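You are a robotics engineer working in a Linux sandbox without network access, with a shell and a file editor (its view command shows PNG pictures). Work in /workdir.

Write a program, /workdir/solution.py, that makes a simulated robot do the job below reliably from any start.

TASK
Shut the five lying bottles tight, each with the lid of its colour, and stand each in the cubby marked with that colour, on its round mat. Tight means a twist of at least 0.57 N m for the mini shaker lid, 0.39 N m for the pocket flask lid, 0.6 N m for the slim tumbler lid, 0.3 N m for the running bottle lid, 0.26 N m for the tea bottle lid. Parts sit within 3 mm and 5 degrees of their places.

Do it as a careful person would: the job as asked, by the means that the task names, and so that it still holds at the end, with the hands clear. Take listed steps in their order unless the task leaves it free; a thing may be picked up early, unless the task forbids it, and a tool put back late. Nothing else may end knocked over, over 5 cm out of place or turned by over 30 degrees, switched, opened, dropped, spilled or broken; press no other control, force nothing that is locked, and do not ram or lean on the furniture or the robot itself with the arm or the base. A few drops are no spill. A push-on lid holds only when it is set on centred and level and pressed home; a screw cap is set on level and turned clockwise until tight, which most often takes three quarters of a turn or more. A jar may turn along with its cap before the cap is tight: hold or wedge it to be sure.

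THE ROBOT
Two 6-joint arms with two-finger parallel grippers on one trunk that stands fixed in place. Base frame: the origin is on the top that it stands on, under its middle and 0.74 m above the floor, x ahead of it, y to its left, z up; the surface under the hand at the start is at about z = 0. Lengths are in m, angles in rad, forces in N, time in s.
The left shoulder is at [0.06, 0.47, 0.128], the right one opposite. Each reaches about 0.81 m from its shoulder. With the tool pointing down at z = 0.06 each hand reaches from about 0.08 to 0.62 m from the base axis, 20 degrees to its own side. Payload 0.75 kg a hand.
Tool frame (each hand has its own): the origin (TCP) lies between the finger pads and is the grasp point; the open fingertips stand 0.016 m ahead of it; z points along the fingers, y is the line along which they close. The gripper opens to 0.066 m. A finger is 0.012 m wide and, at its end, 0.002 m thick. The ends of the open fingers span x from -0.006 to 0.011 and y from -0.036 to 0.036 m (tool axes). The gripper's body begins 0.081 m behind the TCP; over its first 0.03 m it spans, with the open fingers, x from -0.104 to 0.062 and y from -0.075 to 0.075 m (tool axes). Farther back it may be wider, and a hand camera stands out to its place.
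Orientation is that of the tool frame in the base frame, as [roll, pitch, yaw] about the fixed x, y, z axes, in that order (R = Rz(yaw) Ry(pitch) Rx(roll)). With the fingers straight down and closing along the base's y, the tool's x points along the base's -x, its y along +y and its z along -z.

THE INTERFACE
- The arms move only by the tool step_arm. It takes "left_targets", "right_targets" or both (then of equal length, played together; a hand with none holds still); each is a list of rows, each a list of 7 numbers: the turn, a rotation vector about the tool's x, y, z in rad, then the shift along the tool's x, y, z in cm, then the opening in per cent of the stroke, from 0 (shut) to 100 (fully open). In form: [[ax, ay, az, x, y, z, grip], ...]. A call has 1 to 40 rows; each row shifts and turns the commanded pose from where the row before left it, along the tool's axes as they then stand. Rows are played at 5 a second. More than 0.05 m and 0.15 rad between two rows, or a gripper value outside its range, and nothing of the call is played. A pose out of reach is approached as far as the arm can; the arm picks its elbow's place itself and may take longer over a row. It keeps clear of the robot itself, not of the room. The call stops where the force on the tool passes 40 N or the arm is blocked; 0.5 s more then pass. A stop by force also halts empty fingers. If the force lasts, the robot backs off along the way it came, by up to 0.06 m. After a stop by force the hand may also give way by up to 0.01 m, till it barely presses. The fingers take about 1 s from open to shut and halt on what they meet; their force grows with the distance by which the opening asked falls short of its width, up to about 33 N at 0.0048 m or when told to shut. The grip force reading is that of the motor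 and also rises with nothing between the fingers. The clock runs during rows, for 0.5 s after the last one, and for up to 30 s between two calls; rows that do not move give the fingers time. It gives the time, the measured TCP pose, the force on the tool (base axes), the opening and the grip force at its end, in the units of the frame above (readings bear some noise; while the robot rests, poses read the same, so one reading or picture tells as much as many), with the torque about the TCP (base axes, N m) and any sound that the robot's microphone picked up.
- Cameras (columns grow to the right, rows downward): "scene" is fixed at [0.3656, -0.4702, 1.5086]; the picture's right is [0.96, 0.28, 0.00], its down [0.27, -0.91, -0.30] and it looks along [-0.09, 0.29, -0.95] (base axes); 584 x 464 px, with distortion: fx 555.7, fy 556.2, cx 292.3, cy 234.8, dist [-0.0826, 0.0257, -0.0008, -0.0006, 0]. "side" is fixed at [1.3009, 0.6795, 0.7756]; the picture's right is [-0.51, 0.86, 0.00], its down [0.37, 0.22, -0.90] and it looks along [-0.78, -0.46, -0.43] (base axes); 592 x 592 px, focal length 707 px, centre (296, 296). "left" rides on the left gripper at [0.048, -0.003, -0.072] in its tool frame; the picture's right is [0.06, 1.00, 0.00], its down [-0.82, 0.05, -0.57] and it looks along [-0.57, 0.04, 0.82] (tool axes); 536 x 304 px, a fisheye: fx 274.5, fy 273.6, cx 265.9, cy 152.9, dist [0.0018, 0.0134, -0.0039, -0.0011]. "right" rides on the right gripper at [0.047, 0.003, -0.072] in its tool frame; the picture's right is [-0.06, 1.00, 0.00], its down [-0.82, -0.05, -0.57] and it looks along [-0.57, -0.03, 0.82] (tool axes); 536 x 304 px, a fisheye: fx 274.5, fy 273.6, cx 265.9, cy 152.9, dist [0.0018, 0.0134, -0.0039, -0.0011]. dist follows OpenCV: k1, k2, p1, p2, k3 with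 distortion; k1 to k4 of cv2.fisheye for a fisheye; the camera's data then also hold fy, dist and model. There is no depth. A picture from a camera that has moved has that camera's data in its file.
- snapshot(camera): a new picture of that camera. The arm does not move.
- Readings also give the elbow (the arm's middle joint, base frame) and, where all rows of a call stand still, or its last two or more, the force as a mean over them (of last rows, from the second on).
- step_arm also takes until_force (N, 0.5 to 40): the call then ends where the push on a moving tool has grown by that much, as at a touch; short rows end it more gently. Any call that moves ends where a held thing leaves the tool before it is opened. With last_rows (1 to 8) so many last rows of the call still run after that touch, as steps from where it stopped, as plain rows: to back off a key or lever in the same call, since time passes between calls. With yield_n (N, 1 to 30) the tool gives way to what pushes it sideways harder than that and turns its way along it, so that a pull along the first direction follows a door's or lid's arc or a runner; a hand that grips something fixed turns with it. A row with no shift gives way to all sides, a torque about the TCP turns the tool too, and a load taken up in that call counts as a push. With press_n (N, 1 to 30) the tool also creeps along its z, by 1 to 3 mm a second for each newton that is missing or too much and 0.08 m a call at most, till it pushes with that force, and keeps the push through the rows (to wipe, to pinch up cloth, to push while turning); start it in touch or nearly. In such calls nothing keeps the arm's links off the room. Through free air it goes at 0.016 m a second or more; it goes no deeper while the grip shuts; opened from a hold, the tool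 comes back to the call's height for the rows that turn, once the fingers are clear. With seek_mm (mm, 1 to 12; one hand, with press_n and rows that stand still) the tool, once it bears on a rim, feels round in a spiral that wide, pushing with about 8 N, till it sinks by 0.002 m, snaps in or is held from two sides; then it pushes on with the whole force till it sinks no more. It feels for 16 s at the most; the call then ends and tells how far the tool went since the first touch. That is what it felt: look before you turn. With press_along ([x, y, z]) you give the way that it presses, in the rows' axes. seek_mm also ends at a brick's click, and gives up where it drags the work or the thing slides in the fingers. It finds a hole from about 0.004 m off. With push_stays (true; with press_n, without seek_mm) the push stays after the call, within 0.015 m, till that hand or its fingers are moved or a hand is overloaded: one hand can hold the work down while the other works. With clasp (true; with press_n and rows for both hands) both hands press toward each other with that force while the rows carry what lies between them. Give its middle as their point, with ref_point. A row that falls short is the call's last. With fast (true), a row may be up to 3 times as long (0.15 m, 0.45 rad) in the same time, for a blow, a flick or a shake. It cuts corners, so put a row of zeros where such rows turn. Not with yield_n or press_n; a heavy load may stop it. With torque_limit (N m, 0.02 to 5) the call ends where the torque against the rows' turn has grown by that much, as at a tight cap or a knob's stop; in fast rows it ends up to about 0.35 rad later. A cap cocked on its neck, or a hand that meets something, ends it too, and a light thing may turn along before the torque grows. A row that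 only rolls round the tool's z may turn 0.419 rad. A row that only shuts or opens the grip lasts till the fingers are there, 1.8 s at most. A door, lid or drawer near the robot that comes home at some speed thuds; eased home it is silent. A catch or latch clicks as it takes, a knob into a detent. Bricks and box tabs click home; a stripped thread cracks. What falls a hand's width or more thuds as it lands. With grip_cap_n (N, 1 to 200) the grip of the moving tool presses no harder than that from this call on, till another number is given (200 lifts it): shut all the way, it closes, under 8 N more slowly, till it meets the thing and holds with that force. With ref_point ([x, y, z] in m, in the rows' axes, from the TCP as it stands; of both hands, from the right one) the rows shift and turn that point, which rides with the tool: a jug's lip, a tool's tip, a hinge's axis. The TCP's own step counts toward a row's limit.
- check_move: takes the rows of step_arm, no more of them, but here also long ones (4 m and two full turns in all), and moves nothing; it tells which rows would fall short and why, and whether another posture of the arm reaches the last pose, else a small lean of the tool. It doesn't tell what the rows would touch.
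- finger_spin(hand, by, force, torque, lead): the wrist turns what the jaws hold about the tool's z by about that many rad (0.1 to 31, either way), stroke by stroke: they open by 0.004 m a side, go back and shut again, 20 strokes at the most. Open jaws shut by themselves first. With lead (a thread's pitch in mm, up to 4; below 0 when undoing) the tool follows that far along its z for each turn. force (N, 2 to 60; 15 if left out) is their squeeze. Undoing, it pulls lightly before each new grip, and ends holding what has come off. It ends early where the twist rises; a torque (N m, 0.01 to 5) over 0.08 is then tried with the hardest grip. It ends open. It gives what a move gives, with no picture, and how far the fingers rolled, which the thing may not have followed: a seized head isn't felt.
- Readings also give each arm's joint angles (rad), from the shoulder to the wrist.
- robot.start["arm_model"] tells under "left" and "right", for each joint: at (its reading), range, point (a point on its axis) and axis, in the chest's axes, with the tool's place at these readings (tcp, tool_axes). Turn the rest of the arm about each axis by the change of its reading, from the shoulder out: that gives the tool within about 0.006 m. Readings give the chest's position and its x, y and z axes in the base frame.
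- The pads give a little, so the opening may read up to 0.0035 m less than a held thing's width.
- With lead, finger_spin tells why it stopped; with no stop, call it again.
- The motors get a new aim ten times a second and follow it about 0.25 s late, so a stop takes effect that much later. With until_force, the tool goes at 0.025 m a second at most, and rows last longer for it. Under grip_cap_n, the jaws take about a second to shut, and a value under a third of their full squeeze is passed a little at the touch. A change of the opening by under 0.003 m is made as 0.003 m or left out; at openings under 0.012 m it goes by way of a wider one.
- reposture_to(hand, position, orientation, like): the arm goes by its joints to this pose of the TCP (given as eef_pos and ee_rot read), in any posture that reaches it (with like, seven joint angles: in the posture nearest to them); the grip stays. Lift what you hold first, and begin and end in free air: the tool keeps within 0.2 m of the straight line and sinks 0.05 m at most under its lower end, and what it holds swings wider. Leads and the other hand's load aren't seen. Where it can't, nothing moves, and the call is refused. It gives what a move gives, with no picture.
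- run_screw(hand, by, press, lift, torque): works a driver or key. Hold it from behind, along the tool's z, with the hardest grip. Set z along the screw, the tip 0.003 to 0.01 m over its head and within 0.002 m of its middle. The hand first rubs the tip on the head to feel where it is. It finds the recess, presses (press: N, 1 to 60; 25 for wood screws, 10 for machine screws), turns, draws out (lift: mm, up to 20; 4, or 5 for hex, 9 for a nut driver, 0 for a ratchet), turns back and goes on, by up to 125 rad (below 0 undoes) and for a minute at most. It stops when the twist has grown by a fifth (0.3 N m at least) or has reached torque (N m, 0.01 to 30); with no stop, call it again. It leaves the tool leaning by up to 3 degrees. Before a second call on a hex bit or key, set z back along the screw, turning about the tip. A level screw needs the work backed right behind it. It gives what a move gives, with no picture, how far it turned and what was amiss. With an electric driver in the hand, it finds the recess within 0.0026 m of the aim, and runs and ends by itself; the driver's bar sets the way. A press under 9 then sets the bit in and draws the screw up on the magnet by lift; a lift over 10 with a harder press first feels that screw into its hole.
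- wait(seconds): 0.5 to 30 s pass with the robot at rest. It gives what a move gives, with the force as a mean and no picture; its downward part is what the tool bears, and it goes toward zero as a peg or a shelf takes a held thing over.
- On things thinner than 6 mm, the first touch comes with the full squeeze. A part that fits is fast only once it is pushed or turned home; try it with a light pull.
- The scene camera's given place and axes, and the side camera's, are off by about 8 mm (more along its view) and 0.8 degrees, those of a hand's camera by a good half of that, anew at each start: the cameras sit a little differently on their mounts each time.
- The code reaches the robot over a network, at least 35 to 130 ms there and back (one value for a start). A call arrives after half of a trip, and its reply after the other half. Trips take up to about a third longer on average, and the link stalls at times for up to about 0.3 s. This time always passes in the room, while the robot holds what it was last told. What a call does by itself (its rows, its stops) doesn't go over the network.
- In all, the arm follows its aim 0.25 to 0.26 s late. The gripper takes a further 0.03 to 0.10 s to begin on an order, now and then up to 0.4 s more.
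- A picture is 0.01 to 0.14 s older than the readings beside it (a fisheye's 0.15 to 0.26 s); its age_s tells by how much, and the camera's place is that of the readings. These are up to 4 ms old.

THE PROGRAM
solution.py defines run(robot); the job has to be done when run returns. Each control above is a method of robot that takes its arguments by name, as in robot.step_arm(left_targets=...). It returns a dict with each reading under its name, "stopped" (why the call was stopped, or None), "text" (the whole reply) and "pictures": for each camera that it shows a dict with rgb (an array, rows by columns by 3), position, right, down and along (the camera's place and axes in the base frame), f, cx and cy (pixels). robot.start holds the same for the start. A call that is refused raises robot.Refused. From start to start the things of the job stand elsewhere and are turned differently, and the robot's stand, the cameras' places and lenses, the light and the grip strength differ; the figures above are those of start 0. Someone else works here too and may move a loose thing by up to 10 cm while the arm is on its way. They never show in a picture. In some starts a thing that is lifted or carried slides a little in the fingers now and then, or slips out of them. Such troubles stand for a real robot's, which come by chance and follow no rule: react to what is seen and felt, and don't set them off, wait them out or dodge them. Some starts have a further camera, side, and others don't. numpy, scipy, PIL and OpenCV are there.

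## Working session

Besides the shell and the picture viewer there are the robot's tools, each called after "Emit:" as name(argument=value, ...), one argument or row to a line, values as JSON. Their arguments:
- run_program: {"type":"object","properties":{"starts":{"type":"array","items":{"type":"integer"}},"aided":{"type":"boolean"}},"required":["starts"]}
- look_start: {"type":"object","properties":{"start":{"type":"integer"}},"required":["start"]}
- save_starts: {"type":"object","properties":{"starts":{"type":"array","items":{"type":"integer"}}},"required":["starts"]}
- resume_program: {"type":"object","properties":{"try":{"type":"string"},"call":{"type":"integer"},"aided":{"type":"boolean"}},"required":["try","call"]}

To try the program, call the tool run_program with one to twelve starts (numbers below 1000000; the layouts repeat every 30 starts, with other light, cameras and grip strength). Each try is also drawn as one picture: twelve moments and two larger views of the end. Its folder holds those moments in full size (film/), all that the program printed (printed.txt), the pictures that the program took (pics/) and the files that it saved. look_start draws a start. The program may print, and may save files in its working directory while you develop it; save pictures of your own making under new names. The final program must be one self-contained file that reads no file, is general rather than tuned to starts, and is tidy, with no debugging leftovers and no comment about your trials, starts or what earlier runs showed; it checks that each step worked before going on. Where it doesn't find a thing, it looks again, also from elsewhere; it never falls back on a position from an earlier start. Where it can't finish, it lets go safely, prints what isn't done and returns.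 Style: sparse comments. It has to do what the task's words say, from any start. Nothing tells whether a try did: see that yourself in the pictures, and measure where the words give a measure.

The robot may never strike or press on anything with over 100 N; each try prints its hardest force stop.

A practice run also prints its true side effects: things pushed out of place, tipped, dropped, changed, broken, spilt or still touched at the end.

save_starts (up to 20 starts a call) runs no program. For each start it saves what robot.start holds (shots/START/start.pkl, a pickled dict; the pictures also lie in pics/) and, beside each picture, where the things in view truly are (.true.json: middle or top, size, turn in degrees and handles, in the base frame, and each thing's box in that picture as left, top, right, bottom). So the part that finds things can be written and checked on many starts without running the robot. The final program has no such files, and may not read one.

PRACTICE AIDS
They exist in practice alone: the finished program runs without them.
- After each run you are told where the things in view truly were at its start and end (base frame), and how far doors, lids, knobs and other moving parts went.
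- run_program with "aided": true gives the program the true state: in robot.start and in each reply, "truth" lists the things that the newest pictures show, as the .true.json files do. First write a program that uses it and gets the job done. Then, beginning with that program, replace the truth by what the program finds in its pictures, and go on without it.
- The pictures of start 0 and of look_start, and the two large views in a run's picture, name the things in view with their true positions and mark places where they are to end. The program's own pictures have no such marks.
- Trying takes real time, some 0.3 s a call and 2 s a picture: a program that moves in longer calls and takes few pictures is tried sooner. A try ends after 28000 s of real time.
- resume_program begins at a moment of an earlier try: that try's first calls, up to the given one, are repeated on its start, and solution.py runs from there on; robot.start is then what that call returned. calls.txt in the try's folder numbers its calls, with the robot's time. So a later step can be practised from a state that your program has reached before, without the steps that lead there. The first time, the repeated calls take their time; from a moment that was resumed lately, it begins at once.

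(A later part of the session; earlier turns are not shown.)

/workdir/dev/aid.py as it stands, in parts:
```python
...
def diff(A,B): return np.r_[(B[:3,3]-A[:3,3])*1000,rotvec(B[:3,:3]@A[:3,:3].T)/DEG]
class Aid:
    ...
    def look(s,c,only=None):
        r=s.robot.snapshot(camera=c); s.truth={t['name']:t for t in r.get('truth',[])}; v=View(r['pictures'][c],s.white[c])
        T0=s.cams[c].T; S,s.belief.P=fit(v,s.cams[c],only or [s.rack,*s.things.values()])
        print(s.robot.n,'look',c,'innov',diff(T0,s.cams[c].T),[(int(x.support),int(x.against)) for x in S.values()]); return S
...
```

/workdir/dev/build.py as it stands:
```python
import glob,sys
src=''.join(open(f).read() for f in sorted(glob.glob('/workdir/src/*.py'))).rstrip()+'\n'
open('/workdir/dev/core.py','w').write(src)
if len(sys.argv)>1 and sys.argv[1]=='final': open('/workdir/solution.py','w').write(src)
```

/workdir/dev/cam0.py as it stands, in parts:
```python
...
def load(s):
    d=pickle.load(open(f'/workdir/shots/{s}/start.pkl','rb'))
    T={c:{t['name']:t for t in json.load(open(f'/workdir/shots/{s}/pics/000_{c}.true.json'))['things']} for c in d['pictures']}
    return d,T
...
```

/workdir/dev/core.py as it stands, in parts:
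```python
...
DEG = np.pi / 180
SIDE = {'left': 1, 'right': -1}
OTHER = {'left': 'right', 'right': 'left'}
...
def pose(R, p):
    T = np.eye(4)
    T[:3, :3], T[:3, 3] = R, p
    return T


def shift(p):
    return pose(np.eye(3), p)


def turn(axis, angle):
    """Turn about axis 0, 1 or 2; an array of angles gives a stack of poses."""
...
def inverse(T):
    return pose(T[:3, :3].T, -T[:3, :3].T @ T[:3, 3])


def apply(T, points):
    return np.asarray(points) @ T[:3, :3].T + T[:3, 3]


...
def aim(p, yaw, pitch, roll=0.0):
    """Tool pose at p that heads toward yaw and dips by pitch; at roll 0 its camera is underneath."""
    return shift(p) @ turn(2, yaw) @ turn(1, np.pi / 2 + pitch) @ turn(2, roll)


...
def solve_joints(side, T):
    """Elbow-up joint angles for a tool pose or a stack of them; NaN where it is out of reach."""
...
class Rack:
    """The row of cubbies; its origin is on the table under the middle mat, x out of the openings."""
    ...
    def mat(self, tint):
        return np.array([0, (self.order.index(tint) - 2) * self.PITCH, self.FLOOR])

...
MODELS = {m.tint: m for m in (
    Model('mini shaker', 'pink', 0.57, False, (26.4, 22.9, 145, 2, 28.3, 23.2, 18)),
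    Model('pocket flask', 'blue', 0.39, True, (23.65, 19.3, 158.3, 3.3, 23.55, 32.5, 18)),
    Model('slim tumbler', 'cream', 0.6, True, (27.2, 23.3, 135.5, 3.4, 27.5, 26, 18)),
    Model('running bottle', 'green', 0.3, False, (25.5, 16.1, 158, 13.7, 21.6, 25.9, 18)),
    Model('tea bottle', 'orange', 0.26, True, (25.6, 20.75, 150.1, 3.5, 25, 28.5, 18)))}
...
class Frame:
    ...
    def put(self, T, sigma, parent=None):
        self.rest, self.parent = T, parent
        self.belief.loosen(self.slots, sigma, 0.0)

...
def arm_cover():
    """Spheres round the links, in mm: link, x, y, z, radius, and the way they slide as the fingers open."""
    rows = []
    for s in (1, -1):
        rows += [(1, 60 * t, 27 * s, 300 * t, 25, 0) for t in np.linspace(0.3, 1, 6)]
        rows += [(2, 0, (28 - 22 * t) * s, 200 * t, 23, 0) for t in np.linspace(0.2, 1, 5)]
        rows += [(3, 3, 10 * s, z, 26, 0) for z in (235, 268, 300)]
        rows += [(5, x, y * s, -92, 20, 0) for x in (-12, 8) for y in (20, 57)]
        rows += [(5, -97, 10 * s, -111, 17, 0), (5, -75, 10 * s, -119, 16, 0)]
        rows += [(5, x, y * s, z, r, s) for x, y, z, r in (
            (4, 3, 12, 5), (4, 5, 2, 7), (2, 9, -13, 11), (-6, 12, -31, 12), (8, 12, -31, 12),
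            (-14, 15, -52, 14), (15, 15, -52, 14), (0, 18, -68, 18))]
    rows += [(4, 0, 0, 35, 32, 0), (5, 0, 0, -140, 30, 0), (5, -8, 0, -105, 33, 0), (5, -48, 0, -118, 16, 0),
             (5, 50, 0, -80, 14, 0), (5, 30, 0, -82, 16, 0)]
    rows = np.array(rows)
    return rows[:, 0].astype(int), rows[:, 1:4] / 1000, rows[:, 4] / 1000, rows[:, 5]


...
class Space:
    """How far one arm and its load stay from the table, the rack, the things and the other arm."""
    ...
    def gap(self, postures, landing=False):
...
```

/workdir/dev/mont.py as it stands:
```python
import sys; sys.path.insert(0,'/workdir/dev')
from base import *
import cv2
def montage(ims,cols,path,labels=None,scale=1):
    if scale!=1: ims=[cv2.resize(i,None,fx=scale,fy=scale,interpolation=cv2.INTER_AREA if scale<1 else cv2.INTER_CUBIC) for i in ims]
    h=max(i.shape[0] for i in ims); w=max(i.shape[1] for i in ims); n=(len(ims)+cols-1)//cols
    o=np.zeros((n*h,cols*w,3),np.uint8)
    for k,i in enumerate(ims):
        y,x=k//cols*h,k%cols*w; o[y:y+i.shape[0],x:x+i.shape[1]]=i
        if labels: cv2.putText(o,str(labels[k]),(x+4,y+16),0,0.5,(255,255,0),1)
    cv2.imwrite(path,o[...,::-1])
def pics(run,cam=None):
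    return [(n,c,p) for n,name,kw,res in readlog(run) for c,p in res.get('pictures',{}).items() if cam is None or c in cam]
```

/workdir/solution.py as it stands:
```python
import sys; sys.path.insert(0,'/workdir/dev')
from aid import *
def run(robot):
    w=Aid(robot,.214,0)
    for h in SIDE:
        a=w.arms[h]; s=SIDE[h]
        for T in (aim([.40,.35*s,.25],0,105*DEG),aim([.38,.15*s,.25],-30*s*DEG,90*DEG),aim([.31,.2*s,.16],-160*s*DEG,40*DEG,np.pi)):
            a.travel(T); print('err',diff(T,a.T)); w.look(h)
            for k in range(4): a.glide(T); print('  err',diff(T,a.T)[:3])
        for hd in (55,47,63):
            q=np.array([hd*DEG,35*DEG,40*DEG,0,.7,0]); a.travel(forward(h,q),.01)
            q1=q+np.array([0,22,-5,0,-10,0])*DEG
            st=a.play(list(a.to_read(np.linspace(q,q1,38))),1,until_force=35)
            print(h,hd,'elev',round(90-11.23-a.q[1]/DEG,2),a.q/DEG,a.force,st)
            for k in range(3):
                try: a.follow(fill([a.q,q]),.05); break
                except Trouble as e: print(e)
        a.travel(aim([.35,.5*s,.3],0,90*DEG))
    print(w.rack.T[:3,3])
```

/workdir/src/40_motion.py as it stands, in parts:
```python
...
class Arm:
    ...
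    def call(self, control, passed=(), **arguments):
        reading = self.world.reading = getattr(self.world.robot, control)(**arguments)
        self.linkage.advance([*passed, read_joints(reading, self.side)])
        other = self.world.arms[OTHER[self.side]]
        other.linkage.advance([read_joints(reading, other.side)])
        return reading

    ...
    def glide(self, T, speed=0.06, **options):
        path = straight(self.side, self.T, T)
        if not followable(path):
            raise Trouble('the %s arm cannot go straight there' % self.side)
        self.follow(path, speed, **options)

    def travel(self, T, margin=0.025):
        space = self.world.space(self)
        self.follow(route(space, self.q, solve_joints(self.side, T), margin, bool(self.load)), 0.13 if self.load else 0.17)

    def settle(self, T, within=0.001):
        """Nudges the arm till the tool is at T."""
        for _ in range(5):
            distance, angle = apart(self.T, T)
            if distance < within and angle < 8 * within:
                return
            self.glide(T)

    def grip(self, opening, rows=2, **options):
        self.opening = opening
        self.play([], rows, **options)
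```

View /workdir/pics/m.png

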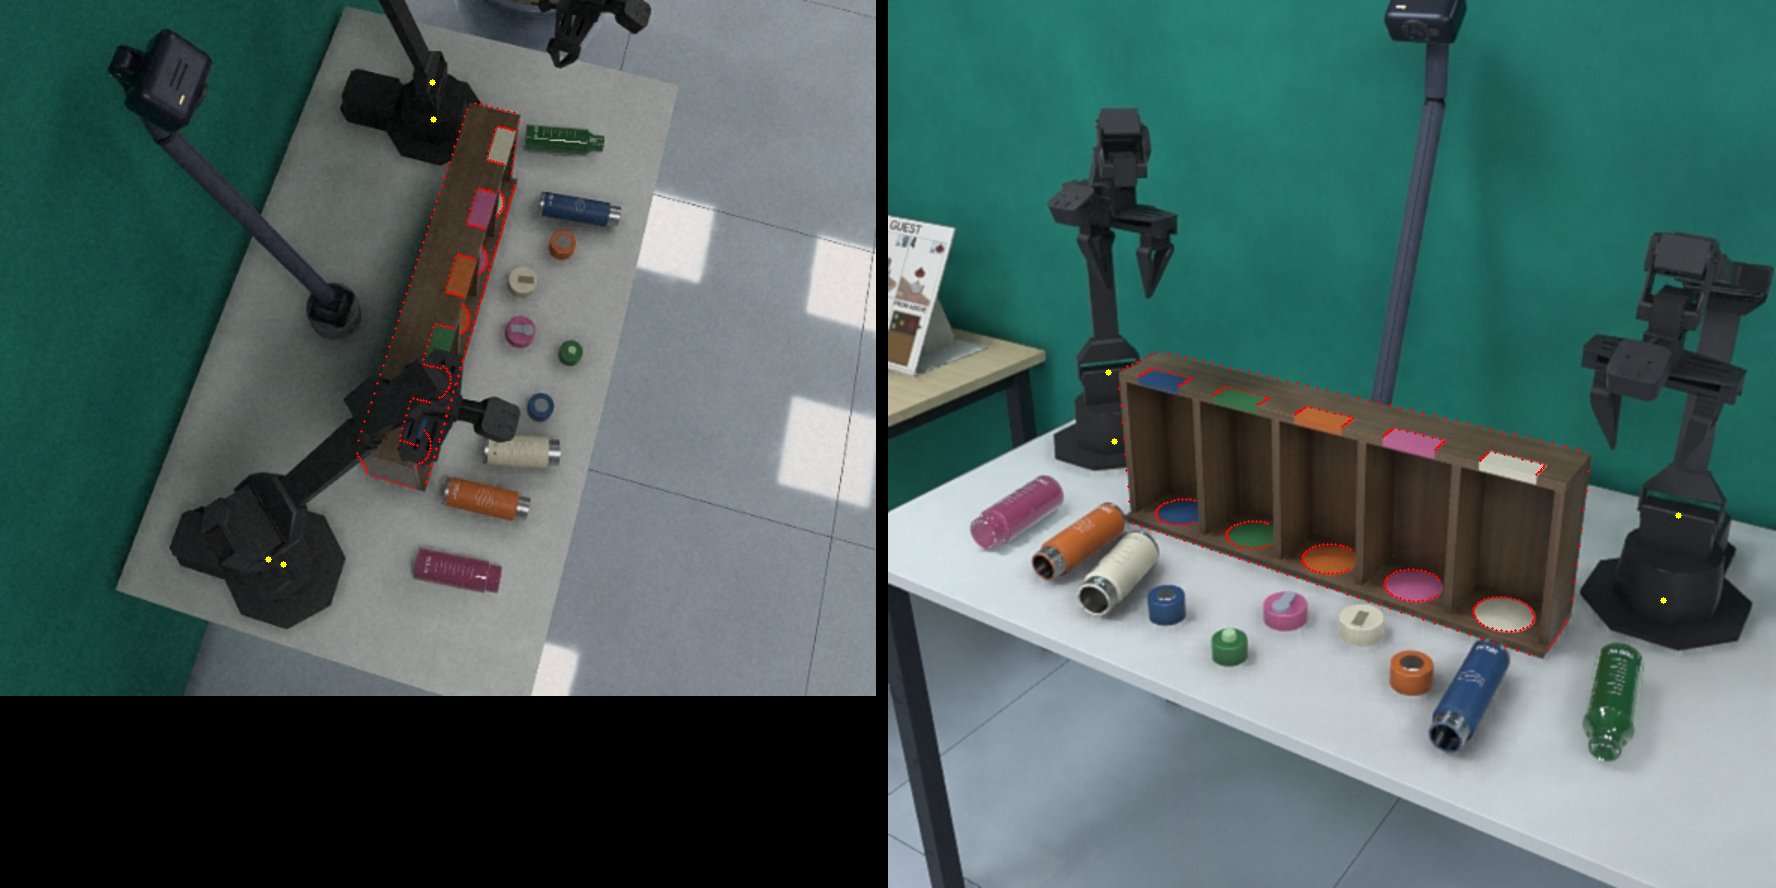

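```bash
cd /workdir
python3 - <<'EOF'
p='/workdir/src/40_motion.py'; s=open(p).read()
s=s.replace("        rows += [(1, 60 * t, 27 * s, 300 * t, 25, 0) for t in np.linspace(0.3, 1, 6)]\n","        rows += [(1, 60, 22 * s, 300, 31, 0), (1, 25, 20 * s, 295, 28, 0)]\n")
s=s.replace("""(4, 3, 12, 5), (4, 5, 2, 7), (2, 9, -13, 11), (-6, 12, -31, 12), (8, 12, -31, 12),
            (-14, 15, -52, 14), (15, 15, -52, 14), (0, 18, -68, 18))]""","""(4, 1, 12, 4.5), (4, 3, 3, 6), (2, 6, -10, 8.5), (-7, 11, -27, 10), (9, 11, -27, 10),
            (-14, 15, -48, 13), (15, 15, -48, 13), (0, 18, -66, 18))]""")
s=s.replace("    rows += [(4, 0, 0, 35, 32, 0)","    rows += [(1, 0, 0, z, 26, 0) for z in range(130, 280, 24)]\n    rows += [(4, 0, 0, 35, 32, 0)")
open(p,'w').write(s)
EOF
python3 dev/build.py; cd dev; cat > t7.py <<'EOF'
from core import *
np.set_printoptions(precision=2,suppress=True,linewidth=200)
class F: pass
order=['blue','green','orange','pink','cream']
for rx,ry in ((.214,0),(.214,.05),(.164,0),(.164,.05)):
    rack=F(); rack.T=shift([rx,ry,0]); rack.shape=Rack(order)
    for tint in order:
        m=MODELS[tint]; p=apply(rack.T,rack.shape.mat(tint))
        for side in SIDE:
          for roll in (np.pi,0):
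            res=[]
            for h in (.06,.075,.09,.105,.12):
              if h>m.bottle.height-.03: continue
              for pitch in range(0,61,5):
                G=aim([0,0,h],0,pitch*DEG,roll)@shift(-Z*.007)
                sp=Space(side,2*m.bottle.radius+.006,rack,[],None,(inverse(G),m.shut))
                yaws=np.arange(160,201,2.5)*DEG
                T=shift(p)@turn(2,yaws)@G
                g=np.min([sp.gap(solve_joints(side,shift([dx,0,.004])@T),True) for dx in (0,.03,.06,.08)],0)
                k=g.argmax(); res.append((round(g[k]*1000,1),h,pitch,round(yaws[k]/DEG),solve_joints(side,T[k])[[2,4]].round(2).tolist()))
            res.sort(reverse=True)
            if res[0][0]>-5: print(rx,ry,tint,side,'top' if roll else 'under',res[:2],[r for r in res if r[1]==.09][:1])
EOF
python3 t7.py | sed 's/np.float64//g'
```

```text
0.214 0 blue right top [((8.3), 0.09, 15, 180, [1.83, 2.0]), ((8.3), 0.075, 15, 180, [1.83, 1.97])] [((8.3), 0.09, 15, 180, [1.83, 2.0])]
0.214 0 blue right under [((10.0), 0.06, 10, 180, [1.82, 2.0]), ((8.5), 0.09, 15, 180, [1.83, 2.0])] [((8.5), 0.09, 15, 180, [1.83, 2.0])]
0.214 0 green right top [((5.2), 0.09, 20, 180, [1.45, 1.98]), ((5.2), 0.075, 20, 180, [1.46, 1.95])] [((5.2), 0.09, 20, 180, [1.45, 1.98])]
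0.214 0 green right under [((5.4), 0.09, 20, 180, [1.45, 1.98]), ((5.4), 0.075, 20, 180, [1.46, 1.95])] [((5.4), 0.09, 20, 180, [1.45, 1.98])]
0.214 0 pink left top [((4.5), 0.09, 20, 180, [1.45, 1.98]), ((4.5), 0.075, 20, 180, [1.46, 1.95])] [((4.5), 0.09, 20, 180, [1.45, 1.98])]
0.214 0 pink left under [((4.7), 0.09, 20, 180, [1.45, 1.98]), ((4.7), 0.075, 20, 180, [1.46, 1.95])] [((4.7), 0.09, 20, 180, [1.45, 1.98])]
0.214 0 cream left top [((5.7), 0.09, 15, 180, [1.83, 2.0]), ((5.7), 0.075, 15, 180, [1.83, 1.97])] [((5.7), 0.09, 15, 180, [1.83, 2.0])]
0.214 0 cream left under [((6.7), 0.06, 10, 180, [1.82, 2.0]), ((5.9), 0.09, 15, 180, [1.83, 2.0])] [((5.9), 0.09, 15, 180, [1.83, 2.0])]
0.214 0.05 blue right top [((8.3), 0.075, 15, 180, [1.7, 1.98]), ((6.7), 0.105, 20, 180, [1.71, 1.99])] [((6.7), 0.09, 20, 180, [1.71, 1.96])]
0.214 0.05 blue right under [((8.5), 0.075, 15, 180, [1.7, 1.98]), ((8.5), 0.06, 15, 180, [1.7, 1.96])] [((6.9), 0.09, 20, 180, [1.71, 1.96])]
0.214 0.05 green right top [((1.5), 0.105, 30, 180, [1.26, 1.93]), ((1.5), 0.09, 35, 180, [1.3, 1.85])] [((1.5), 0.09, 35, 180, [1.3, 1.85])]
0.214 0.05 green right under [((2.3), 0.12, 30, 180, [1.24, 1.95]), ((1.5), 0.12, 35, 180, [1.26, 1.91])] [((1.5), 0.09, 35, 180, [1.3, 1.85])]
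0.214 0.05 orange left top [((-4.8), 0.09, 50, 182, [1.27, 1.68]), ((-4.8), 0.075, 50, 182, [1.29, 1.65])] [((-4.8), 0.09, 50, 182, [1.27, 1.68])]
0.214 0.05 orange left under [((-4.4), 0.12, 50, 180, [1.18, 1.78]), ((-4.6), 0.105, 50, 180, [1.21, 1.75])] [((-7.2), 0.09, 45, 188, [1.31, 1.67])]
0.214 0.05 pink left top [((4.5), 0.105, 20, 180, [1.62, 1.99]), ((4.5), 0.09, 20, 180, [1.63, 1.96])] [((4.5), 0.09, 20, 180, [1.63, 1.96])]
0.214 0.05 pink left under [((4.7), 0.105, 20, 180, [1.62, 1.99]), ((4.7), 0.09, 20, 180, [1.63, 1.96])] [((4.7), 0.09, 20, 180, [1.63, 1.96])]
0.214 0.05 cream left top [((5.7), 0.09, 15, 180, [1.93, 2.0]), ((5.7), 0.075, 15, 180, [1.94, 1.96])] [((5.7), 0.09, 15, 180, [1.93, 2.0])]
0.214 0.05 cream left under [((6.7), 0.06, 10, 180, [1.92, 1.98]), ((5.9), 0.09, 15, 180, [1.93, 2.0])] [((5.9), 0.09, 15, 180, [1.93, 2.0])]
0.164 0 blue right top [((9.9), 0.12, 10, 180, [1.99, 2.02]), ((9.9), 0.105, 10, 180, [2.0, 1.99])] [((9.9), 0.09, 10, 180, [2.0, 1.95])]
0.164 0 blue right under [((10.3), 0.09, 5, 180, [1.99, 2.0]), ((10.3), 0.075, 5, 180, [1.99, 1.97])] [((10.3), 0.09, 5, 180, [1.99, 2.0])]
0.164 0 green right top [((8.4), 0.12, 10, 180, [1.6, 2.02]), ((8.4), 0.105, 10, 180, [1.61, 2.0])] [((8.4), 0.09, 10, 180, [1.61, 1.98])]
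0.164 0 green right under [((8.4), 0.12, 10, 180, [1.6, 2.02]), ((8.4), 0.105, 10, 180, [1.61, 2.0])] [((8.4), 0.09, 10, 180, [1.61, 1.98])]
0.164 0 orange left top [((-1.3), 0.09, 45, 182, [1.14, 1.69]), ((-1.3), 0.09, 40, 185, [1.16, 1.7])] [((-1.3), 0.09, 45, 182, [1.14, 1.69])]
0.164 0 orange left under [((-1.3), 0.12, 45, 182, [1.08, 1.76]), ((-1.3), 0.105, 45, 182, [1.11, 1.73])] [((-1.4), 0.09, 40, 185, [1.16, 1.7])]
0.164 0 orange right top [((-1.3), 0.09, 45, 178, [1.14, 1.69]), ((-1.3), 0.09, 40, 175, [1.16, 1.7])] [((-1.3), 0.09, 45, 178, [1.14, 1.69])]
0.164 0 orange right under [((-1.3), 0.12, 45, 178, [1.08, 1.76]), ((-1.3), 0.105, 45, 178, [1.11, 1.73])] [((-1.4), 0.09, 40, 175, [1.16, 1.7])]
0.164 0 pink left top [((7.5), 0.105, 10, 180, [1.61, 2.0]), ((7.5), 0.09, 10, 180, [1.61, 1.98])] [((7.5), 0.09, 10, 180, [1.61, 1.98])]
0.164 0 pink left under [((7.5), 0.105, 10, 180, [1.61, 2.0]), ((7.5), 0.09, 10, 180, [1.61, 1.98])] [((7.5), 0.09, 10, 180, [1.61, 1.98])]
0.164 0 cream left top [((6.7), 0.105, 10, 180, [2.0, 1.99]), ((6.7), 0.09, 10, 180, [2.0, 1.95])] [((6.7), 0.09, 10, 180, [2.0, 1.95])]
0.164 0 cream left under [((6.7), 0.105, 10, 180, [2.0, 1.99]), ((6.7), 0.09, 10, 180, [2.0, 1.95])] [((6.7), 0.09, 10, 180, [2.0, 1.95])]
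0.164 0.05 blue right top [((9.9), 0.12, 10, 180, [1.86, 2.02]), ((9.9), 0.105, 10, 180, [1.87, 1.99])] [((9.9), 0.09, 10, 180, [1.87, 1.96])]
0.164 0.05 blue right under [((10.3), 0.09, 5, 180, [1.86, 2.01]), ((10.3), 0.075, 5, 180, [1.86, 1.99])] [((10.3), 0.09, 5, 180, [1.86, 2.01])]
0.164 0.05 green right top [((8.4), 0.105, 10, 180, [1.4, 2.01]), ((8.4), 0.09, 10, 180, [1.41, 1.99])] [((8.4), 0.09, 10, 180, [1.41, 1.99])]
0.164 0.05 green right under [((8.4), 0.105, 10, 180, [1.4, 2.01]), ((8.4), 0.09, 10, 180, [1.41, 1.99])] [((8.4), 0.09, 10, 180, [1.41, 1.99])]
0.164 0.05 orange left top [((-2.5), 0.09, 50, 180, [1.4, 1.61]), ((-3.5), 0.09, 40, 188, [1.46, 1.61])] [((-2.5), 0.09, 50, 180, [1.4, 1.61])]
0.164 0.05 orange left under [((-1.3), 0.12, 45, 182, [1.36, 1.7]), ((-1.9), 0.105, 50, 180, [1.37, 1.65])] [((-3.5), 0.09, 40, 188, [1.46, 1.61])]
0.164 0.05 pink left top [((7.5), 0.105, 10, 180, [1.78, 1.99]), ((7.5), 0.09, 10, 180, [1.79, 1.97])] [((7.5), 0.09, 10, 180, [1.79, 1.97])]
0.164 0.05 pink left under [((7.5), 0.105, 10, 180, [1.78, 1.99]), ((7.5), 0.09, 10, 180, [1.79, 1.97])] [((7.5), 0.09, 10, 180, [1.79, 1.97])]
0.164 0.05 cream left top [((6.7), 0.105, 10, 180, [2.11, 1.99]), ((6.7), 0.09, 10, 180, [2.11, 1.95])] [((6.7), 0.09, 10, 180, [2.11, 1.95])]
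0.164 0.05 cream left under [((6.7), 0.105, 10, 180, [2.11, 1.99]), ((6.7), 0.09, 10, 180, [2.11, 1.95])] [((6.7), 0.09, 10, 180, [2.11, 1.95])]
```

```bash
cd /workdir/dev; cat > t7.py <<'EOF'
from core import *
np.set_printoptions(precision=2,suppress=True,linewidth=200)
class F: pass
order=['blue','green','orange','pink','cream']
for rx,ry in ((.214,0),(.214,.05),(.164,0),(.164,.05)):
    rack=F(); rack.T=shift([rx,ry,0]); rack.shape=Rack(order)
    for tint,side in (('orange','left'),('green','right'),('pink','left')):
        m=MODELS[tint]; p=apply(rack.T,rack.shape.mat(tint))
        for roll in (np.pi,0):
            res=[]
            for h in (.06,.075,.09,.105,.12,.145):
              if h>m.bottle.height-.03 and h<.14: continue
              for pitch in range(0,61,5):
                G=aim([0,0,h],0,pitch*DEG,roll)@shift(-Z*.007)
                sp=Space(side,2*m.bottle.radius+.006,rack,[],None,(inverse(G),m.shut))
                yaws=np.arange(160,201,2.5)*DEG
                T=shift(p)@turn(2,yaws)@G
                g=sp.gap(solve_joints(side,T),True)
                k=g.argmax(); res.append((round(g[k]*1000,1),h,pitch,round(yaws[k]/DEG),solve_joints(side,T[k])[[2,4]].round(2).tolist()))
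            res.sort(reverse=True)
            print(rx,ry,tint,side,'top' if roll else 'under',res[:3],[r for r in res if r[1]==.09][:1])
EOF
python3 t7.py | sed 's/np.float64//g'
```

```text
0.214 0 orange left top [((1.4), 0.145, 35, 180, [0.67, 2.06]), ((1.3), 0.09, 45, 180, [0.88, 1.86]), ((1.3), 0.09, 40, 180, [0.84, 1.91])] [((1.3), 0.09, 45, 180, [0.88, 1.86])]
0.214 0 orange left under [((1.4), 0.145, 35, 180, [0.67, 2.06]), ((1.3), 0.145, 45, 180, [0.73, 1.99]), ((1.3), 0.145, 40, 180, [0.7, 2.03])] [((-1.0), 0.09, 35, 182, [0.87, 1.91])]
0.214 0 green right top [((8.4), 0.145, 10, 180, [1.4, 2.15]), ((8.4), 0.145, 5, 180, [1.4, 2.2]), ((8.4), 0.12, 10, 180, [1.42, 2.12])] [((8.4), 0.09, 10, 180, [1.43, 2.08])]
0.214 0 green right under [((8.4), 0.145, 10, 180, [1.4, 2.15]), ((8.4), 0.145, 5, 180, [1.4, 2.2]), ((8.4), 0.12, 10, 180, [1.42, 2.12])] [((8.4), 0.09, 10, 180, [1.43, 2.08])]
0.214 0 pink left top [((7.5), 0.145, 10, 180, [1.4, 2.15]), ((7.5), 0.145, 5, 180, [1.4, 2.2]), ((7.5), 0.105, 10, 180, [1.42, 2.1])] [((7.5), 0.09, 10, 180, [1.43, 2.08])]
0.214 0 pink left under [((7.5), 0.145, 10, 180, [1.4, 2.15]), ((7.5), 0.145, 5, 180, [1.4, 2.2]), ((7.5), 0.105, 10, 180, [1.42, 2.1])] [((7.5), 0.09, 10, 180, [1.43, 2.08])]
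0.214 0.05 orange left top [((3.4), 0.145, 25, 180, [1.03, 2.06]), ((2.4), 0.12, 25, 180, [1.07, 2.02]), ((2.3), 0.145, 20, 182, [1.08, 2.06])] [((2.1), 0.09, 30, 180, [1.13, 1.93])]
0.214 0.05 orange left under [((3.6), 0.145, 25, 180, [1.03, 2.06]), ((2.5), 0.145, 20, 182, [1.08, 2.06]), ((2.4), 0.12, 25, 180, [1.07, 2.02])] [((2.2), 0.09, 30, 180, [1.13, 1.93])]
0.214 0.05 green right top [((8.4), 0.145, 10, 180, [1.18, 2.16]), ((8.4), 0.145, 5, 180, [1.18, 2.19]), ((8.4), 0.12, 10, 180, [1.19, 2.13])] [((5.2), 0.09, 20, 180, [1.23, 2.0])]
0.214 0.05 green right under [((8.4), 0.145, 10, 180, [1.18, 2.16]), ((8.4), 0.145, 5, 180, [1.18, 2.19]), ((8.4), 0.12, 10, 180, [1.19, 2.13])] [((5.4), 0.09, 20, 180, [1.23, 2.0])]
0.214 0.05 pink left top [((7.5), 0.145, 10, 180, [1.58, 2.16]), ((7.5), 0.105, 10, 180, [1.6, 2.09]), ((7.5), 0.105, 5, 180, [1.59, 2.14])] [((7.5), 0.09, 10, 180, [1.6, 2.07])]
0.214 0.05 pink left under [((7.5), 0.145, 10, 180, [1.58, 2.16]), ((7.5), 0.105, 10, 180, [1.6, 2.09]), ((7.5), 0.105, 5, 180, [1.59, 2.14])] [((7.5), 0.09, 10, 180, [1.6, 2.07])]
0.164 0 orange left top [((5.1), 0.145, 20, 180, [0.93, 2.01]), ((4.5), 0.145, 10, 182, [1.0, 2.03]), ((4.1), 0.145, 5, 185, [1.06, 2.01])] [((3.2), 0.09, 25, 180, [1.01, 1.91])]
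0.164 0 orange left under [((5.3), 0.145, 20, 180, [0.93, 2.01]), ((4.5), 0.145, 10, 182, [1.0, 2.03]), ((4.2), 0.145, 15, 182, [0.99, 2.0])] [((3.2), 0.09, 25, 180, [1.01, 1.91])]
0.164 0 green right top [((8.4), 0.145, 10, 180, [1.59, 2.05]), ((8.4), 0.145, 5, 180, [1.59, 2.09]), ((8.4), 0.145, 0, 180, [1.6, 2.14])] [((8.4), 0.09, 10, 180, [1.61, 1.98])]
0.164 0 green right under [((8.4), 0.145, 10, 180, [1.59, 2.05]), ((8.4), 0.145, 5, 180, [1.59, 2.09]), ((8.4), 0.145, 0, 180, [1.6, 2.14])] [((8.4), 0.09, 10, 180, [1.61, 1.98])]
0.164 0 pink left top [((7.5), 0.145, 10, 180, [1.59, 2.05]), ((7.5), 0.145, 5, 180, [1.59, 2.09]), ((7.5), 0.145, 0, 180, [1.6, 2.14])] [((7.5), 0.09, 10, 180, [1.61, 1.98])]
0.164 0 pink left under [((7.5), 0.145, 10, 180, [1.59, 2.05]), ((7.5), 0.145, 5, 180, [1.59, 2.09]), ((7.5), 0.145, 0, 180, [1.6, 2.14])] [((7.5), 0.09, 10, 180, [1.61, 1.98])]
0.164 0.05 orange left top [((2.1), 0.145, 30, 180, [1.25, 1.91]), ((1.4), 0.145, 35, 180, [1.26, 1.87]), ((1.4), 0.105, 35, 180, [1.32, 1.79])] [((1.3), 0.09, 45, 180, [1.38, 1.66])]
0.164 0.05 orange left under [((2.2), 0.145, 30, 180, [1.25, 1.91]), ((1.4), 0.145, 35, 180, [1.26, 1.87]), ((1.4), 0.12, 35, 180, [1.3, 1.82])] [((-0.9), 0.09, 35, 180, [1.34, 1.76])]
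0.164 0.05 green right top [((8.4), 0.145, 10, 180, [1.38, 2.05]), ((8.4), 0.145, 5, 180, [1.38, 2.09]), ((8.4), 0.145, 0, 180, [1.39, 2.13])] [((8.4), 0.09, 10, 180, [1.41, 1.99])]
0.164 0.05 green right under [((8.4), 0.145, 10, 180, [1.38, 2.05]), ((8.4), 0.145, 5, 180, [1.38, 2.09]), ((8.4), 0.145, 0, 180, [1.39, 2.13])] [((8.4), 0.09, 10, 180, [1.41, 1.99])]
0.164 0.05 pink left top [((7.5), 0.145, 10, 180, [1.76, 2.06]), ((7.5), 0.145, 5, 180, [1.77, 2.1]), ((7.5), 0.145, 0, 180, [1.77, 2.14])] [((7.5), 0.09, 10, 180, [1.79, 1.97])]
0.164 0.05 pink left under [((7.5), 0.145, 10, 180, [1.76, 2.06]), ((7.5), 0.145, 5, 180, [1.77, 2.1]), ((7.5), 0.145, 0, 180, [1.77, 2.14])] [((7.5), 0.09, 10, 180, [1.79, 1.97])]
```

```bash
cd /workdir; python3 - <<'EOF'
p='/workdir/src/40_motion.py'; s=open(p).read()
a=s.index("            (4, 1, 12, 4.5)"); b=s.index("    rows += [(1, 0, 0, z, 26")
s=s[:a]+"""            (4, 0, 12, 4.5), (4, 2, 3, 6), (2, 4.5, -10, 8), (-7, 10, -27, 9), (9, 10, -27, 9),
            (-14, 14, -48, 12), (15, 14, -48, 12), (0, 16, -66, 17))]
"""+s[b:]
open(p,'w').write(s)
EOF
python3 dev/build.py
cat > dev/ex1.py <<'EOF'
from aid import *
def top_spin(T):
    up=T[:3,:3].T@Z; return np.arctan2(-up[1],-up[0])
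def close_on(w,a,thing,G,back=.06):
    a.travel(thing.T@G@shift(-Z*back)); w.look(a.side)
    a.glide(thing.T@G@shift(-Z*.04)); w.look(a.side); a.settle(thing.T@G@shift(-Z*.04),.0015)
    a.glide(thing.T@G,.04); w.look(a.side); print('at grasp',diff(thing.T@G,a.T)); a.settle(thing.T@G,.0015); print('at grasp',diff(thing.T@G,a.T))
    a.grip(0,4); print('width',a.width,w.reading[a.side+'_gripper_force'])
    L=inverse(a.T)@thing.T; thing.put(L,[2*DEG]*3+[.002]*3,a.tool); a.load=thing
    return L
def station(w,H,S,b,m):
    best=[]
    for h,p in ((.07,10),(.07,15),(.08,10),(.06,15)):
        G=aim([0,0,h],0,p*DEG)
        sp=Space(H.side,.066,w.rack,[(t.T,t.shape) for t in w.things.values() if t is not b],None,(inverse(G),b.shape))
        g=np.mgrid[.34:.47:.02,.06:.25:.02,50:140:10].reshape(3,-1).T*[1,SIDE[S.side],SIDE[S.side]*DEG]
        T=turn(2,g[:,2]); T[:,:2,3]=g[:,:2]
        q=solve_joints(H.side,T@G); gap=np.minimum(sp.gap(q,True),sp.gap(solve_joints(H.side,T@G@shift(-Z*.05)),True)+.0)
        D=np.tile(aim([0,0,0],0,np.pi/2),(len(g),1,1)); D[:,:2,3]=g[:,:2]; D[:,2,3]=b.shape.height+.05
        qs=solve_joints(S.side,D); ok=(qs[:,2]>.7)&(q[:,2]>.7)&(q[:,4]>.45)&(np.abs(q[:,[3,5]]).max(1)<2.8)
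        sc=np.where(ok,np.minimum(gap,.02),-1)-.02*np.abs(g[:,0]-.39); k=sc.argmax(); best.append((sc[k],h,p,g[k],q[k],qs[k]))
    best.sort(key=lambda r:-r[0]); print(best[0]); return best[0][1:4]
def stand_and_hold(w,tint,hs):
    m=MODELS[tint]; b=w.things[m.name]; H=w.arms[hs]; S=w.arms[OTHER[hs]]
    h,p,g=station(w,H,S,b,m)
    L=close_on(w,H,b,aim([0,0,h],top_spin(b.T),p*DEG))
    H.glide(shift(Z*.05)@H.T); w.look(hs,[b]); print('in hand change',diff(L,b.local))
    def target(z):
        T=inverse(b.local); hd=T[:3,2]; return shift([g[0],g[1],z])@turn(2,g[2]-np.arctan2(hd[1],hd[0]))@T
    H.travel(target(.04)); w.look(hs); print('in hand change',diff(L,b.local)); w.look('scene'); w.look('side')
    H.glide(target(.01)); H.settle(target(.01),.002); F0=H.force
    for z in (.006,.003,0,-.002,-.004):
        H.glide(target(z)); print('z',z,'bottom',b.T[2,3]*1000,'F',H.force)
    w.look(hs); w.look('side'); print(b.T,w.truth[m.name])
    return m,b,H,S
EOF
cat > solution.py <<'EOF'
import sys; sys.path.insert(0,'/workdir/dev')
from ex1 import *
def run(robot):
    w=Aid(robot,.214,.05)
    for h in SIDE:
        a=w.arms[h]; s=SIDE[h]
        for T in (aim([.38,.15*s,.25],-30*s*DEG,90*DEG),aim([.40,.35*s,.25],0,105*DEG)):
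            a.travel(T); w.look(h)
    m,b,H,S=stand_and_hold(w,'orange','right')
    lid=w.things[m.name+' lid']
    G=aim([0,0,m.lid.height-.002],-45*DEG,np.pi/2)
    L=close_on(w,S,lid,G)
    S.glide(shift(Z*.04)@S.T); w.look(S.side,[lid]); print('lid in hand',diff(L,lid.local),lid.local)
    def target(z):
        T=inverse(lid.local); return pose(np.eye(3),apply(b.T,[0,0,b.shape.height+z]))@T
    S.travel(target(.03),.015); w.look(S.side); w.look(H.side)
    S.glide(target(.008)); w.look(S.side); w.look(H.side); S.settle(target(.008)); w.look(S.side); w.look(H.side); w.look('side')
    print('lid vs neck',(inverse(b.T)@lid.T)[:3]*1000)
    for z in (.004,0,-.003,-.006,-.009,-.012):
        S.glide(target(z)); r=(inverse(b.T)@lid.T); print('z',z,'rim',r[:3,3]*1000-Z*b.shape.height*1000,'F',S.force,H.force)
        if r[2,3]-b.shape.height-z>.004: break
    w.look(S.side); w.look(H.side); w.look('side'); print(w.truth[m.name],w.truth[m.name+' lid'])
    for k in range(2):
        r=S.call('finger_spin',hand=S.side,by=6.,force=15,torque=.35,lead=3); print(r['text'][-700:],r['stopped'])
        w.look('side',[w.rack]); w.robot.snapshot(camera=H.side); w.robot.snapshot(camera=S.side); print(w.truth[m.name],w.truth[m.name+' lid'])
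EOF
```

```text
(no output)
```

Emit:
run_program(
  starts=[0],
  aided=true,
)

```text
start 0: the program ran to its end; ended at 110 s after 78 calls; force stops 0; side effects: bottle tea is still touched; picture: runs/010_start0/film.png
truly, at the start (base frame, m): mini shaker middle [0.358, -0.395, 0.028], turned 95.0 degrees; pocket flask middle [0.397, 0.337, 0.024], turned 95.0 degrees; slim tumbler middle [0.408, -0.161, 0.027], turned 103.0 degrees; running bottle middle [0.332, 0.479, 0.027], turned 101.0 degrees; tea bottle middle [0.372, -0.262, 0.026], turned 93.0 degrees; mini shaker lid middle [0.35, 0.063, 0.015], turned 98.0 degrees; pocket flask lid middle [0.422, -0.07, 0.016], turned 97.0 degrees; slim tumbler lid middle [0.328, 0.161, 0.014], turned 100.0 degrees; running bottle lid middle [0.451, 0.048, 0.018], turned 98.0 degrees; tea bottle lid middle [0.384, 0.258, 0.014], turned 94.0 degrees
truly, at the end (base frame, m): mini shaker middle [0.358, -0.395, 0.028], turned 95.0 degrees; pocket flask middle [0.397, 0.337, 0.024], turned 95.0 degrees; slim tumbler middle [0.408, -0.161, 0.027], turned 103.0 degrees; running bottle middle [0.332, 0.479, 0.027], turned 101.0 degrees; tea bottle middle [0.403, 0.082, 0.075], turned 179.0 degrees; mini shaker lid middle [0.349, 0.062, 0.015], turned 98.0 degrees; pocket flask lid middle [0.422, -0.07, 0.016], turned 97.0 degrees; slim tumbler lid middle [0.328, 0.161, 0.014], turned 100.0 degrees; running bottle lid middle [0.451, 0.048, 0.018], turned 98.0 degrees; tea bottle lid middle [0.401, 0.089, 0.156], turned -68.0 degrees
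le', 'centre': [0.402, 0.082, 0.075], 'size': [0.052, 0.051, 0.15], 'yaw': 179.0, 'tilt': 0, 'foot_top_z': [0.0, 0.15]} {'name': 'tea bottle lid', 'centre': [0.402, 0.086, 0.173], 'size': [0.051, 0.05, 0.028], 'yaw': 95.0, 'tilt': 5, 'foot_top_z': [0.156, 0.19]}
ft_elbow: [0.2239, 0.2771, 0.2991]
right_eef_pos: [0.4132, 0.0778, 0.0856]
right_ee_rot: [3.006, 1.438, -1.736]
right_contact_force: [1.6, 0.9, 1.3]
right_ft_torque: [-0.16, 0.05, -0.03]
right_width: 0.0488
right_gripper_force: 33.3
right_joint angles: [0.789, 0.796, 0.0, 1.433, 2.032, 0.862, -2.328]
right_elbow: [0.241, -0.2879, 0.295]
the left upper arm leant on something, up to 46 N
chest position: [0.0, 0.0002, 0.128]
chest axes: [[1.0, 0.0, 0.0001], [0.0, 1.0, 0.0], [-0.0001, 0.0, 1.0]]
hardest press of base, trunk or arm so far: 45 N
stops so far: 1
stopped: the arm was blocked (upper arm on something outside); the commanded pose is now the measured one
fingers rolled: 2.793
strokes: 2 the arm was blocked (upper arm on something outside); the commanded pose is now the measured one
72 look side innov [ 0.12  0.01 -0.02  0.    0.   -0.  ] [(233, 6)]
{'name': 'tea bottle', 'centre': [0.403, 0.082, 0.075], 'size': [0.052, 0.051, 0.15], 'yaw': 179.0, 'tilt': 0, 'foot_top_z': [0.0, 0.15]} {'name': 'tea bottle lid', 'centre': [0.401, 0.089, 0.156], 'size': [0.051, 0.05, 0.028], 'yaw': -68.0, 'tilt': 26, 'foot_top_z': [0.13, 0.182]}
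 0.0, 0.431, -0.049, 2.0, -2.908]
left_elbow: [0.2219, 0.2792, 0.3041]
right_eef_pos: [0.4131, 0.0778, 0.0857]
right_ee_rot: [3.006, 1.44, -1.735]
right_contact_force: [1.3, 0.9, 0.0]
right_mean force: [0.93, 1.17, 0.06]
right_ft_torque: [0.05, 0.06, 0.01]
right_width: 0.0488
right_gripper_force: 32.4
right_joint angles: [0.789, 0.796, 0.0, 1.433, 2.032, 0.862, -2.328]
right_elbow: [0.241, -0.2879, 0.295]
the left upper arm leant on something, up to 37 N
chest position: [0.0, 0.0002, 0.128]
chest axes: [[1.0, 0.0, 0.0], [0.0, 1.0, 0.0], [0.0, 0.0, 1.0]]
hardest press of base, trunk or arm so far: 45 N
stops so far: 1
fingers rolled: 0.0
strokes: 0
stopped: the jaws are shut, and hold nothing the jaws are shut, and hold nothing
76 look side innov [ 0.08  0.02  0.01  0.    0.   -0.  ] [(230, 6)]
{'name': 'tea bottle', 'centre': [0.403, 0.082, 0.075], 'size': [0.052, 0.051, 0.15], 'yaw': 179.0, 'tilt': 0, 'foot_top_z': [0.0, 0.15]} {'name': 'tea bottle lid', 'centre': [0.401, 0.089, 0.156], 'size': [0.051, 0.05, 0.028], 'yaw': -68.0, 'tilt': 26, 'foot_top_z': [0.13, 0.182]}
```

```bash
cd /workdir; cut -c1-250 runs/010_start0/printed.txt | head -70
```

```text
2 look left innov [-1.04  1.03  2.13 -0.28 -0.01 -0.29] [(46, 0), (0, 0), (24, 0), (8, 0), (7, 0), (30, 2), (0, 0), (6, 0), (28, 0), (13, 0)]
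4 look left innov [ 1.88  2.25  0.85 -0.06 -0.05  0.45] [(3, 0), (70, 0), (48, 0), (29, 0), (16, 0), (25, 1), (32, 0), (24, 3)]
6 look right innov [ 0.56 -1.14  0.62 -0.07 -0.27 -0.24] [(63, 0), (12, 0), (4, 0), (53, 0), (0, 0), (26, 0), (29, 0), (23, 2), (29, 0), (9, 0), (0, 0)]
8 look right innov [ 0.83 -0.73 -0.6   0.06  0.08 -0.09] [(58, 0), (41, 1), (49, 0), (18, 0), (30, 0), (29, 0)]
(np.float64(-0.0007155037848837941), 0.08, 10, array([0.4 , 0.08, 1.57]), array([ 0.8 ,  0.78,  1.45,  1.98,  0.84, -2.32]), array([ 0.85,  0.63,  0.73, -0.  ,  1.79,  0.85]))
10 look right innov [-0.97  1.45 -0.23 -0.02  0.01  0.4 ] [(63, 0), (36, 0), (88, 0), (6, 0)]
12 look right innov [-0.11 -0.02 -0.42  0.02  0.07 -0.09] [(36, 0), (37, 0), (79, 0), (2, 1)]
17 look right innov [ 0.01  0.14  1.12 -0.13  0.27  0.31] [(13, 19), (5, 0), (64, 6), (0, 0)]
at grasp [-0.23  0.64  2.86  0.2  -0.37  0.5 ]
at grasp [-0.5   0.09 -0.98 -0.3   0.16 -0.15]
width 0.0488 32.8
23 look right innov [ 0.    0.01  0.    0.   -0.   -0.  ] [(57, 5)]
in hand change [ 0.43  0.3  -0.92  0.04  0.12 -0.25]
25 look right innov [-0.32  0.58  0.33  0.07 -0.03  0.16] [(1, 2), (2, 0), (33, 3)]
in hand change [ 0.48  0.34 -1.07  0.04  0.17 -0.24]
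26 look scene innov [ 0.74 -0.21 -0.54  0.01  0.03  0.01] [(233, 2), (46, 0), (38, 0), (30, 0), (28, 0), (5, 3), (8, 0), (6, 0), (17, 6), (1, 0), (26, 0)]
27 look side innov [ 0.14 -0.08 -0.09  0.    0.01 -0.01] [(211, 6), (45, 1), (46, 1), (28, 3), (32, 8), (43, 1), (18, 0), (33, 0), (30, 0), (26, 0), (32, 0)]
z 0.006 bottom 7.956330467192601 F [-2.1 -1.3  2.9]
z 0.003 bottom 1.6953661693189654 F [-2.4 -2.8  2.8]
z 0 bottom 0.21905487390894152 F [-4.3 -3.5  2.9]
z -0.002 bottom 0.31280632240271444 F [-1.9 -1.6  2.7]
z -0.004 bottom 0.18784504429979199 F [-3.6 -3.5  6.4]
37 look right innov [ 0.71 -0.36  0.06 -0.17 -0.02 -0.17] [(29, 3), (0, 0), (11, 0), (32, 3), (16, 1), (2, 1), (0, 0)]
38 look side innov [ 0.17  0.01 -0.18 -0.    0.01 -0.  ] [(218, 5), (44, 1), (47, 0), (23, 5), (30, 9), (43, 0), (12, 0), (25, 0), (30, 0), (26, 0), (32, 0)]
[[ 0.   -1.   -0.    0.4 ]
 [ 1.    0.   -0.    0.08]
 [ 0.   -0.    1.    0.  ]
 [ 0.    0.    0.    1.  ]] {'name': 'tea bottle', 'centre': [0.402, 0.081, 0.075], 'size': [0.052, 0.051, 0.15], 'yaw': 179.0, 'tilt': 0, 'foot_top_z': [0.0, 0.15]}
40 look left innov [-1.3   0.01  0.01 -0.11 -0.01 -0.21] [(22, 0), (0, 0), (50, 0), (0, 0), (21, 0), (6, 0), (0, 0), (27, 0), (16, 0), (46, 5)]
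42 look left innov [-0.18 -0.05 -0.13 -0.02  0.12 -0.16] [(13, 0), (0, 0), (43, 1), (0, 0), (18, 0), (3, 0), (0, 0), (26, 0), (18, 0), (47, 4)]
48 look left innov [ 0.27 -0.59 -0.38 -0.03  0.02 -0.04] [(1, 4), (0, 0), (10, 0), (6, 0), (0, 0), (26, 2), (8, 0), (48, 16)]
at grasp [ 2.03 -1.28  2.8  -0.47 -0.64 -0.28]
at grasp [-0.02 -0.24  0.41 -0.04 -0.12 -0.16]
width 0.0496 32.7
55 look left innov [-0.    0.    0.01  0.   -0.   -0.  ] [(38, 16)]
lid in hand [-1.54 -0.37  1.41  0.58 -4.79  0.15] [[-0.71  0.7   0.09 -0.  ]
 [ 0.71  0.71  0.01 -0.  ]
 [-0.05  0.07 -1.    0.03]
 [ 0.    0.    0.    1.  ]]
57 look left innov [1.27 1.04 1.1  0.19 0.27 0.32] [(51, 0), (0, 0), (0, 0), (37, 10), (7, 0), (0, 0), (0, 8), (26, 13)]
58 look right innov [-0.04 -0.16 -0.34 -0.02  0.04  0.01] [(26, 5), (0, 0), (10, 0), (30, 3), (18, 0), (3, 0), (0, 1)]
60 look left innov [-0.17  0.53  0.22  0.13  0.38  0.02] [(46, 0), (0, 0), (0, 0), (34, 17), (9, 0), (0, 0), (0, 12), (27, 17)]
61 look right innov [ 0.03 -0.02 -0.1  -0.    0.05  0.01] [(28, 4), (0, 0), (8, 0), (29, 1), (17, 0), (2, 0), (2, 2)]
63 look left innov [ 0.02  0.1   0.51 -0.02  0.03  0.01] [(43, 0), (0, 0), (0, 0), (25, 13), (14, 0), (0, 0), (0, 15), (29, 18)]
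64 look right innov [ 0.05 -0.03  0.03 -0.01  0.02  0.01] [(25, 5), (0, 0), (10, 0), (27, 4), (15, 0), (3, 0), (0, 6)]
65 look side innov [ 0.42 -0.05 -0.32  0.    0.02 -0.01] [(241, 7), (44, 1), (47, 1), (22, 4), (32, 5), (43, 1), (12, 0), (25, 0), (28, 0), (26, 0), (10, 1)]
lid vs neck [[  -6.04  999.98   -1.2    -0.83]
 [-999.98   -6.03    2.88    0.22]
 [   2.87    1.22 1000.    158.67]]
z 0.004 rim [-0.06  2.16  3.55] F [ 11.8 -15.8   5.4] [-2.2 -1.8  4.9]
z 0 rim [ 3.28 -0.29  7.33] F [-7.2  7.6 -3.3] [-1.9 -1.8  5.4]
68 look left innov [ 0.14  0.27  0.79 -0.11  0.01 -0.  ] [(43, 0), (0, 0), (0, 0), (16, 5), (15, 0), (0, 0), (0, 16), (28, 17)]
69 look right innov [ 0.02 -0.02 -0.01 -0.01  0.01  0.  ] [(28, 3), (0, 0), (10, 0), (26, 2), (15, 0), (4, 1), (1, 3)]
70 look side innov [ 0.24 -0.06 -0.05  0.    0.01 -0.01] [(241, 6), (45, 1), (48, 1), (22, 4), (31, 7), (43, 0), (12, 0), (25, 0), (28, 0), (26, 0), (9, 1)]
{'name': 'tea bottle', 'centre': [0.402, 0.082, 0.075], 'size': [0.052, 0.051, 0.15], 'yaw': 179.0, 'tilt': 0, 'foot_top_z': [0.0, 0.15]} {'name': 'tea bottle lid', 'centre': [0.402, 0.086, 0.173], 'size': [0.051, 0.05, 0.028], 'yaw': 95.0, 'tilt': 5
ft_elbow: [0.2239, 0.2771, 0.2991]
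right_eef_pos: [0.4132, 0.0778, 0.0856]
right_ee_rot: [3.006, 1.438, -1.736]
right_contact_force: [1.6, 0.9, 1.3]
right_ft_torque: [-0.16, 0.05, -0.03]
right_width: 0.0488
right_gripper_force: 33.3
right_joint angles: [0.789, 0.796, 0.0, 1.433, 2.032, 0.862, -2.328]
right_elbow: [0.241, -0.2879, 0.295]
the left upper arm leant on something, up to 46 N
chest position: [0.0, 0.0002, 0.128]
chest axes: [[1.0, 0.0, 0.0001], [0.0, 1.0, 0.0], [-0.0001, 0.0, 1.0]]
hardest press of base, trunk or arm so far: 45 N
stops so far: 1
stopped: the arm was blocked (upper arm on something outside); the commanded pose is now the measured one
```

```bash
cd /workdir/dev; cat > show.py <<'EOF'
from mont import *
import sys
run=sys.argv[1]; want=list(map(int,sys.argv[2].split(','))); cols=int(sys.argv[3]) if len(sys.argv)>3 else 3; sc=float(sys.argv[4]) if len(sys.argv)>4 else 1
P=[(n,c,p) for n,c,p in pics('/workdir/runs/'+run) if n in want]
import os
ims=[]
for n,c,p in P:
    f='/workdir/runs/%s/dbg_%03d.png'%(run,n)
    im=cv2.resize(p['rgb'],None,fx=sc,fy=sc,interpolation=cv2.INTER_CUBIC)
    f='/workdir/runs/%s/dbg_%03d.npy'%(run,n)
    if os.path.exists(f) and len(sys.argv)<=5:
        for x,y,k in np.load(f): cv2.circle(im,(int((x+.5)*sc),int((y+.5)*sc)),1,[(90,90,255),(0,255,0),(255,0,0)][int(k)],-1)
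    ims.append(im)
montage(ims,cols,'/workdir/pics/m.png',['%d %s'%(n,c) for n,c,p in P])
EOF
python3 show.py 010_start0 17,25,48,55,57,58,63,64,73 3
```

```text
(no output)
```

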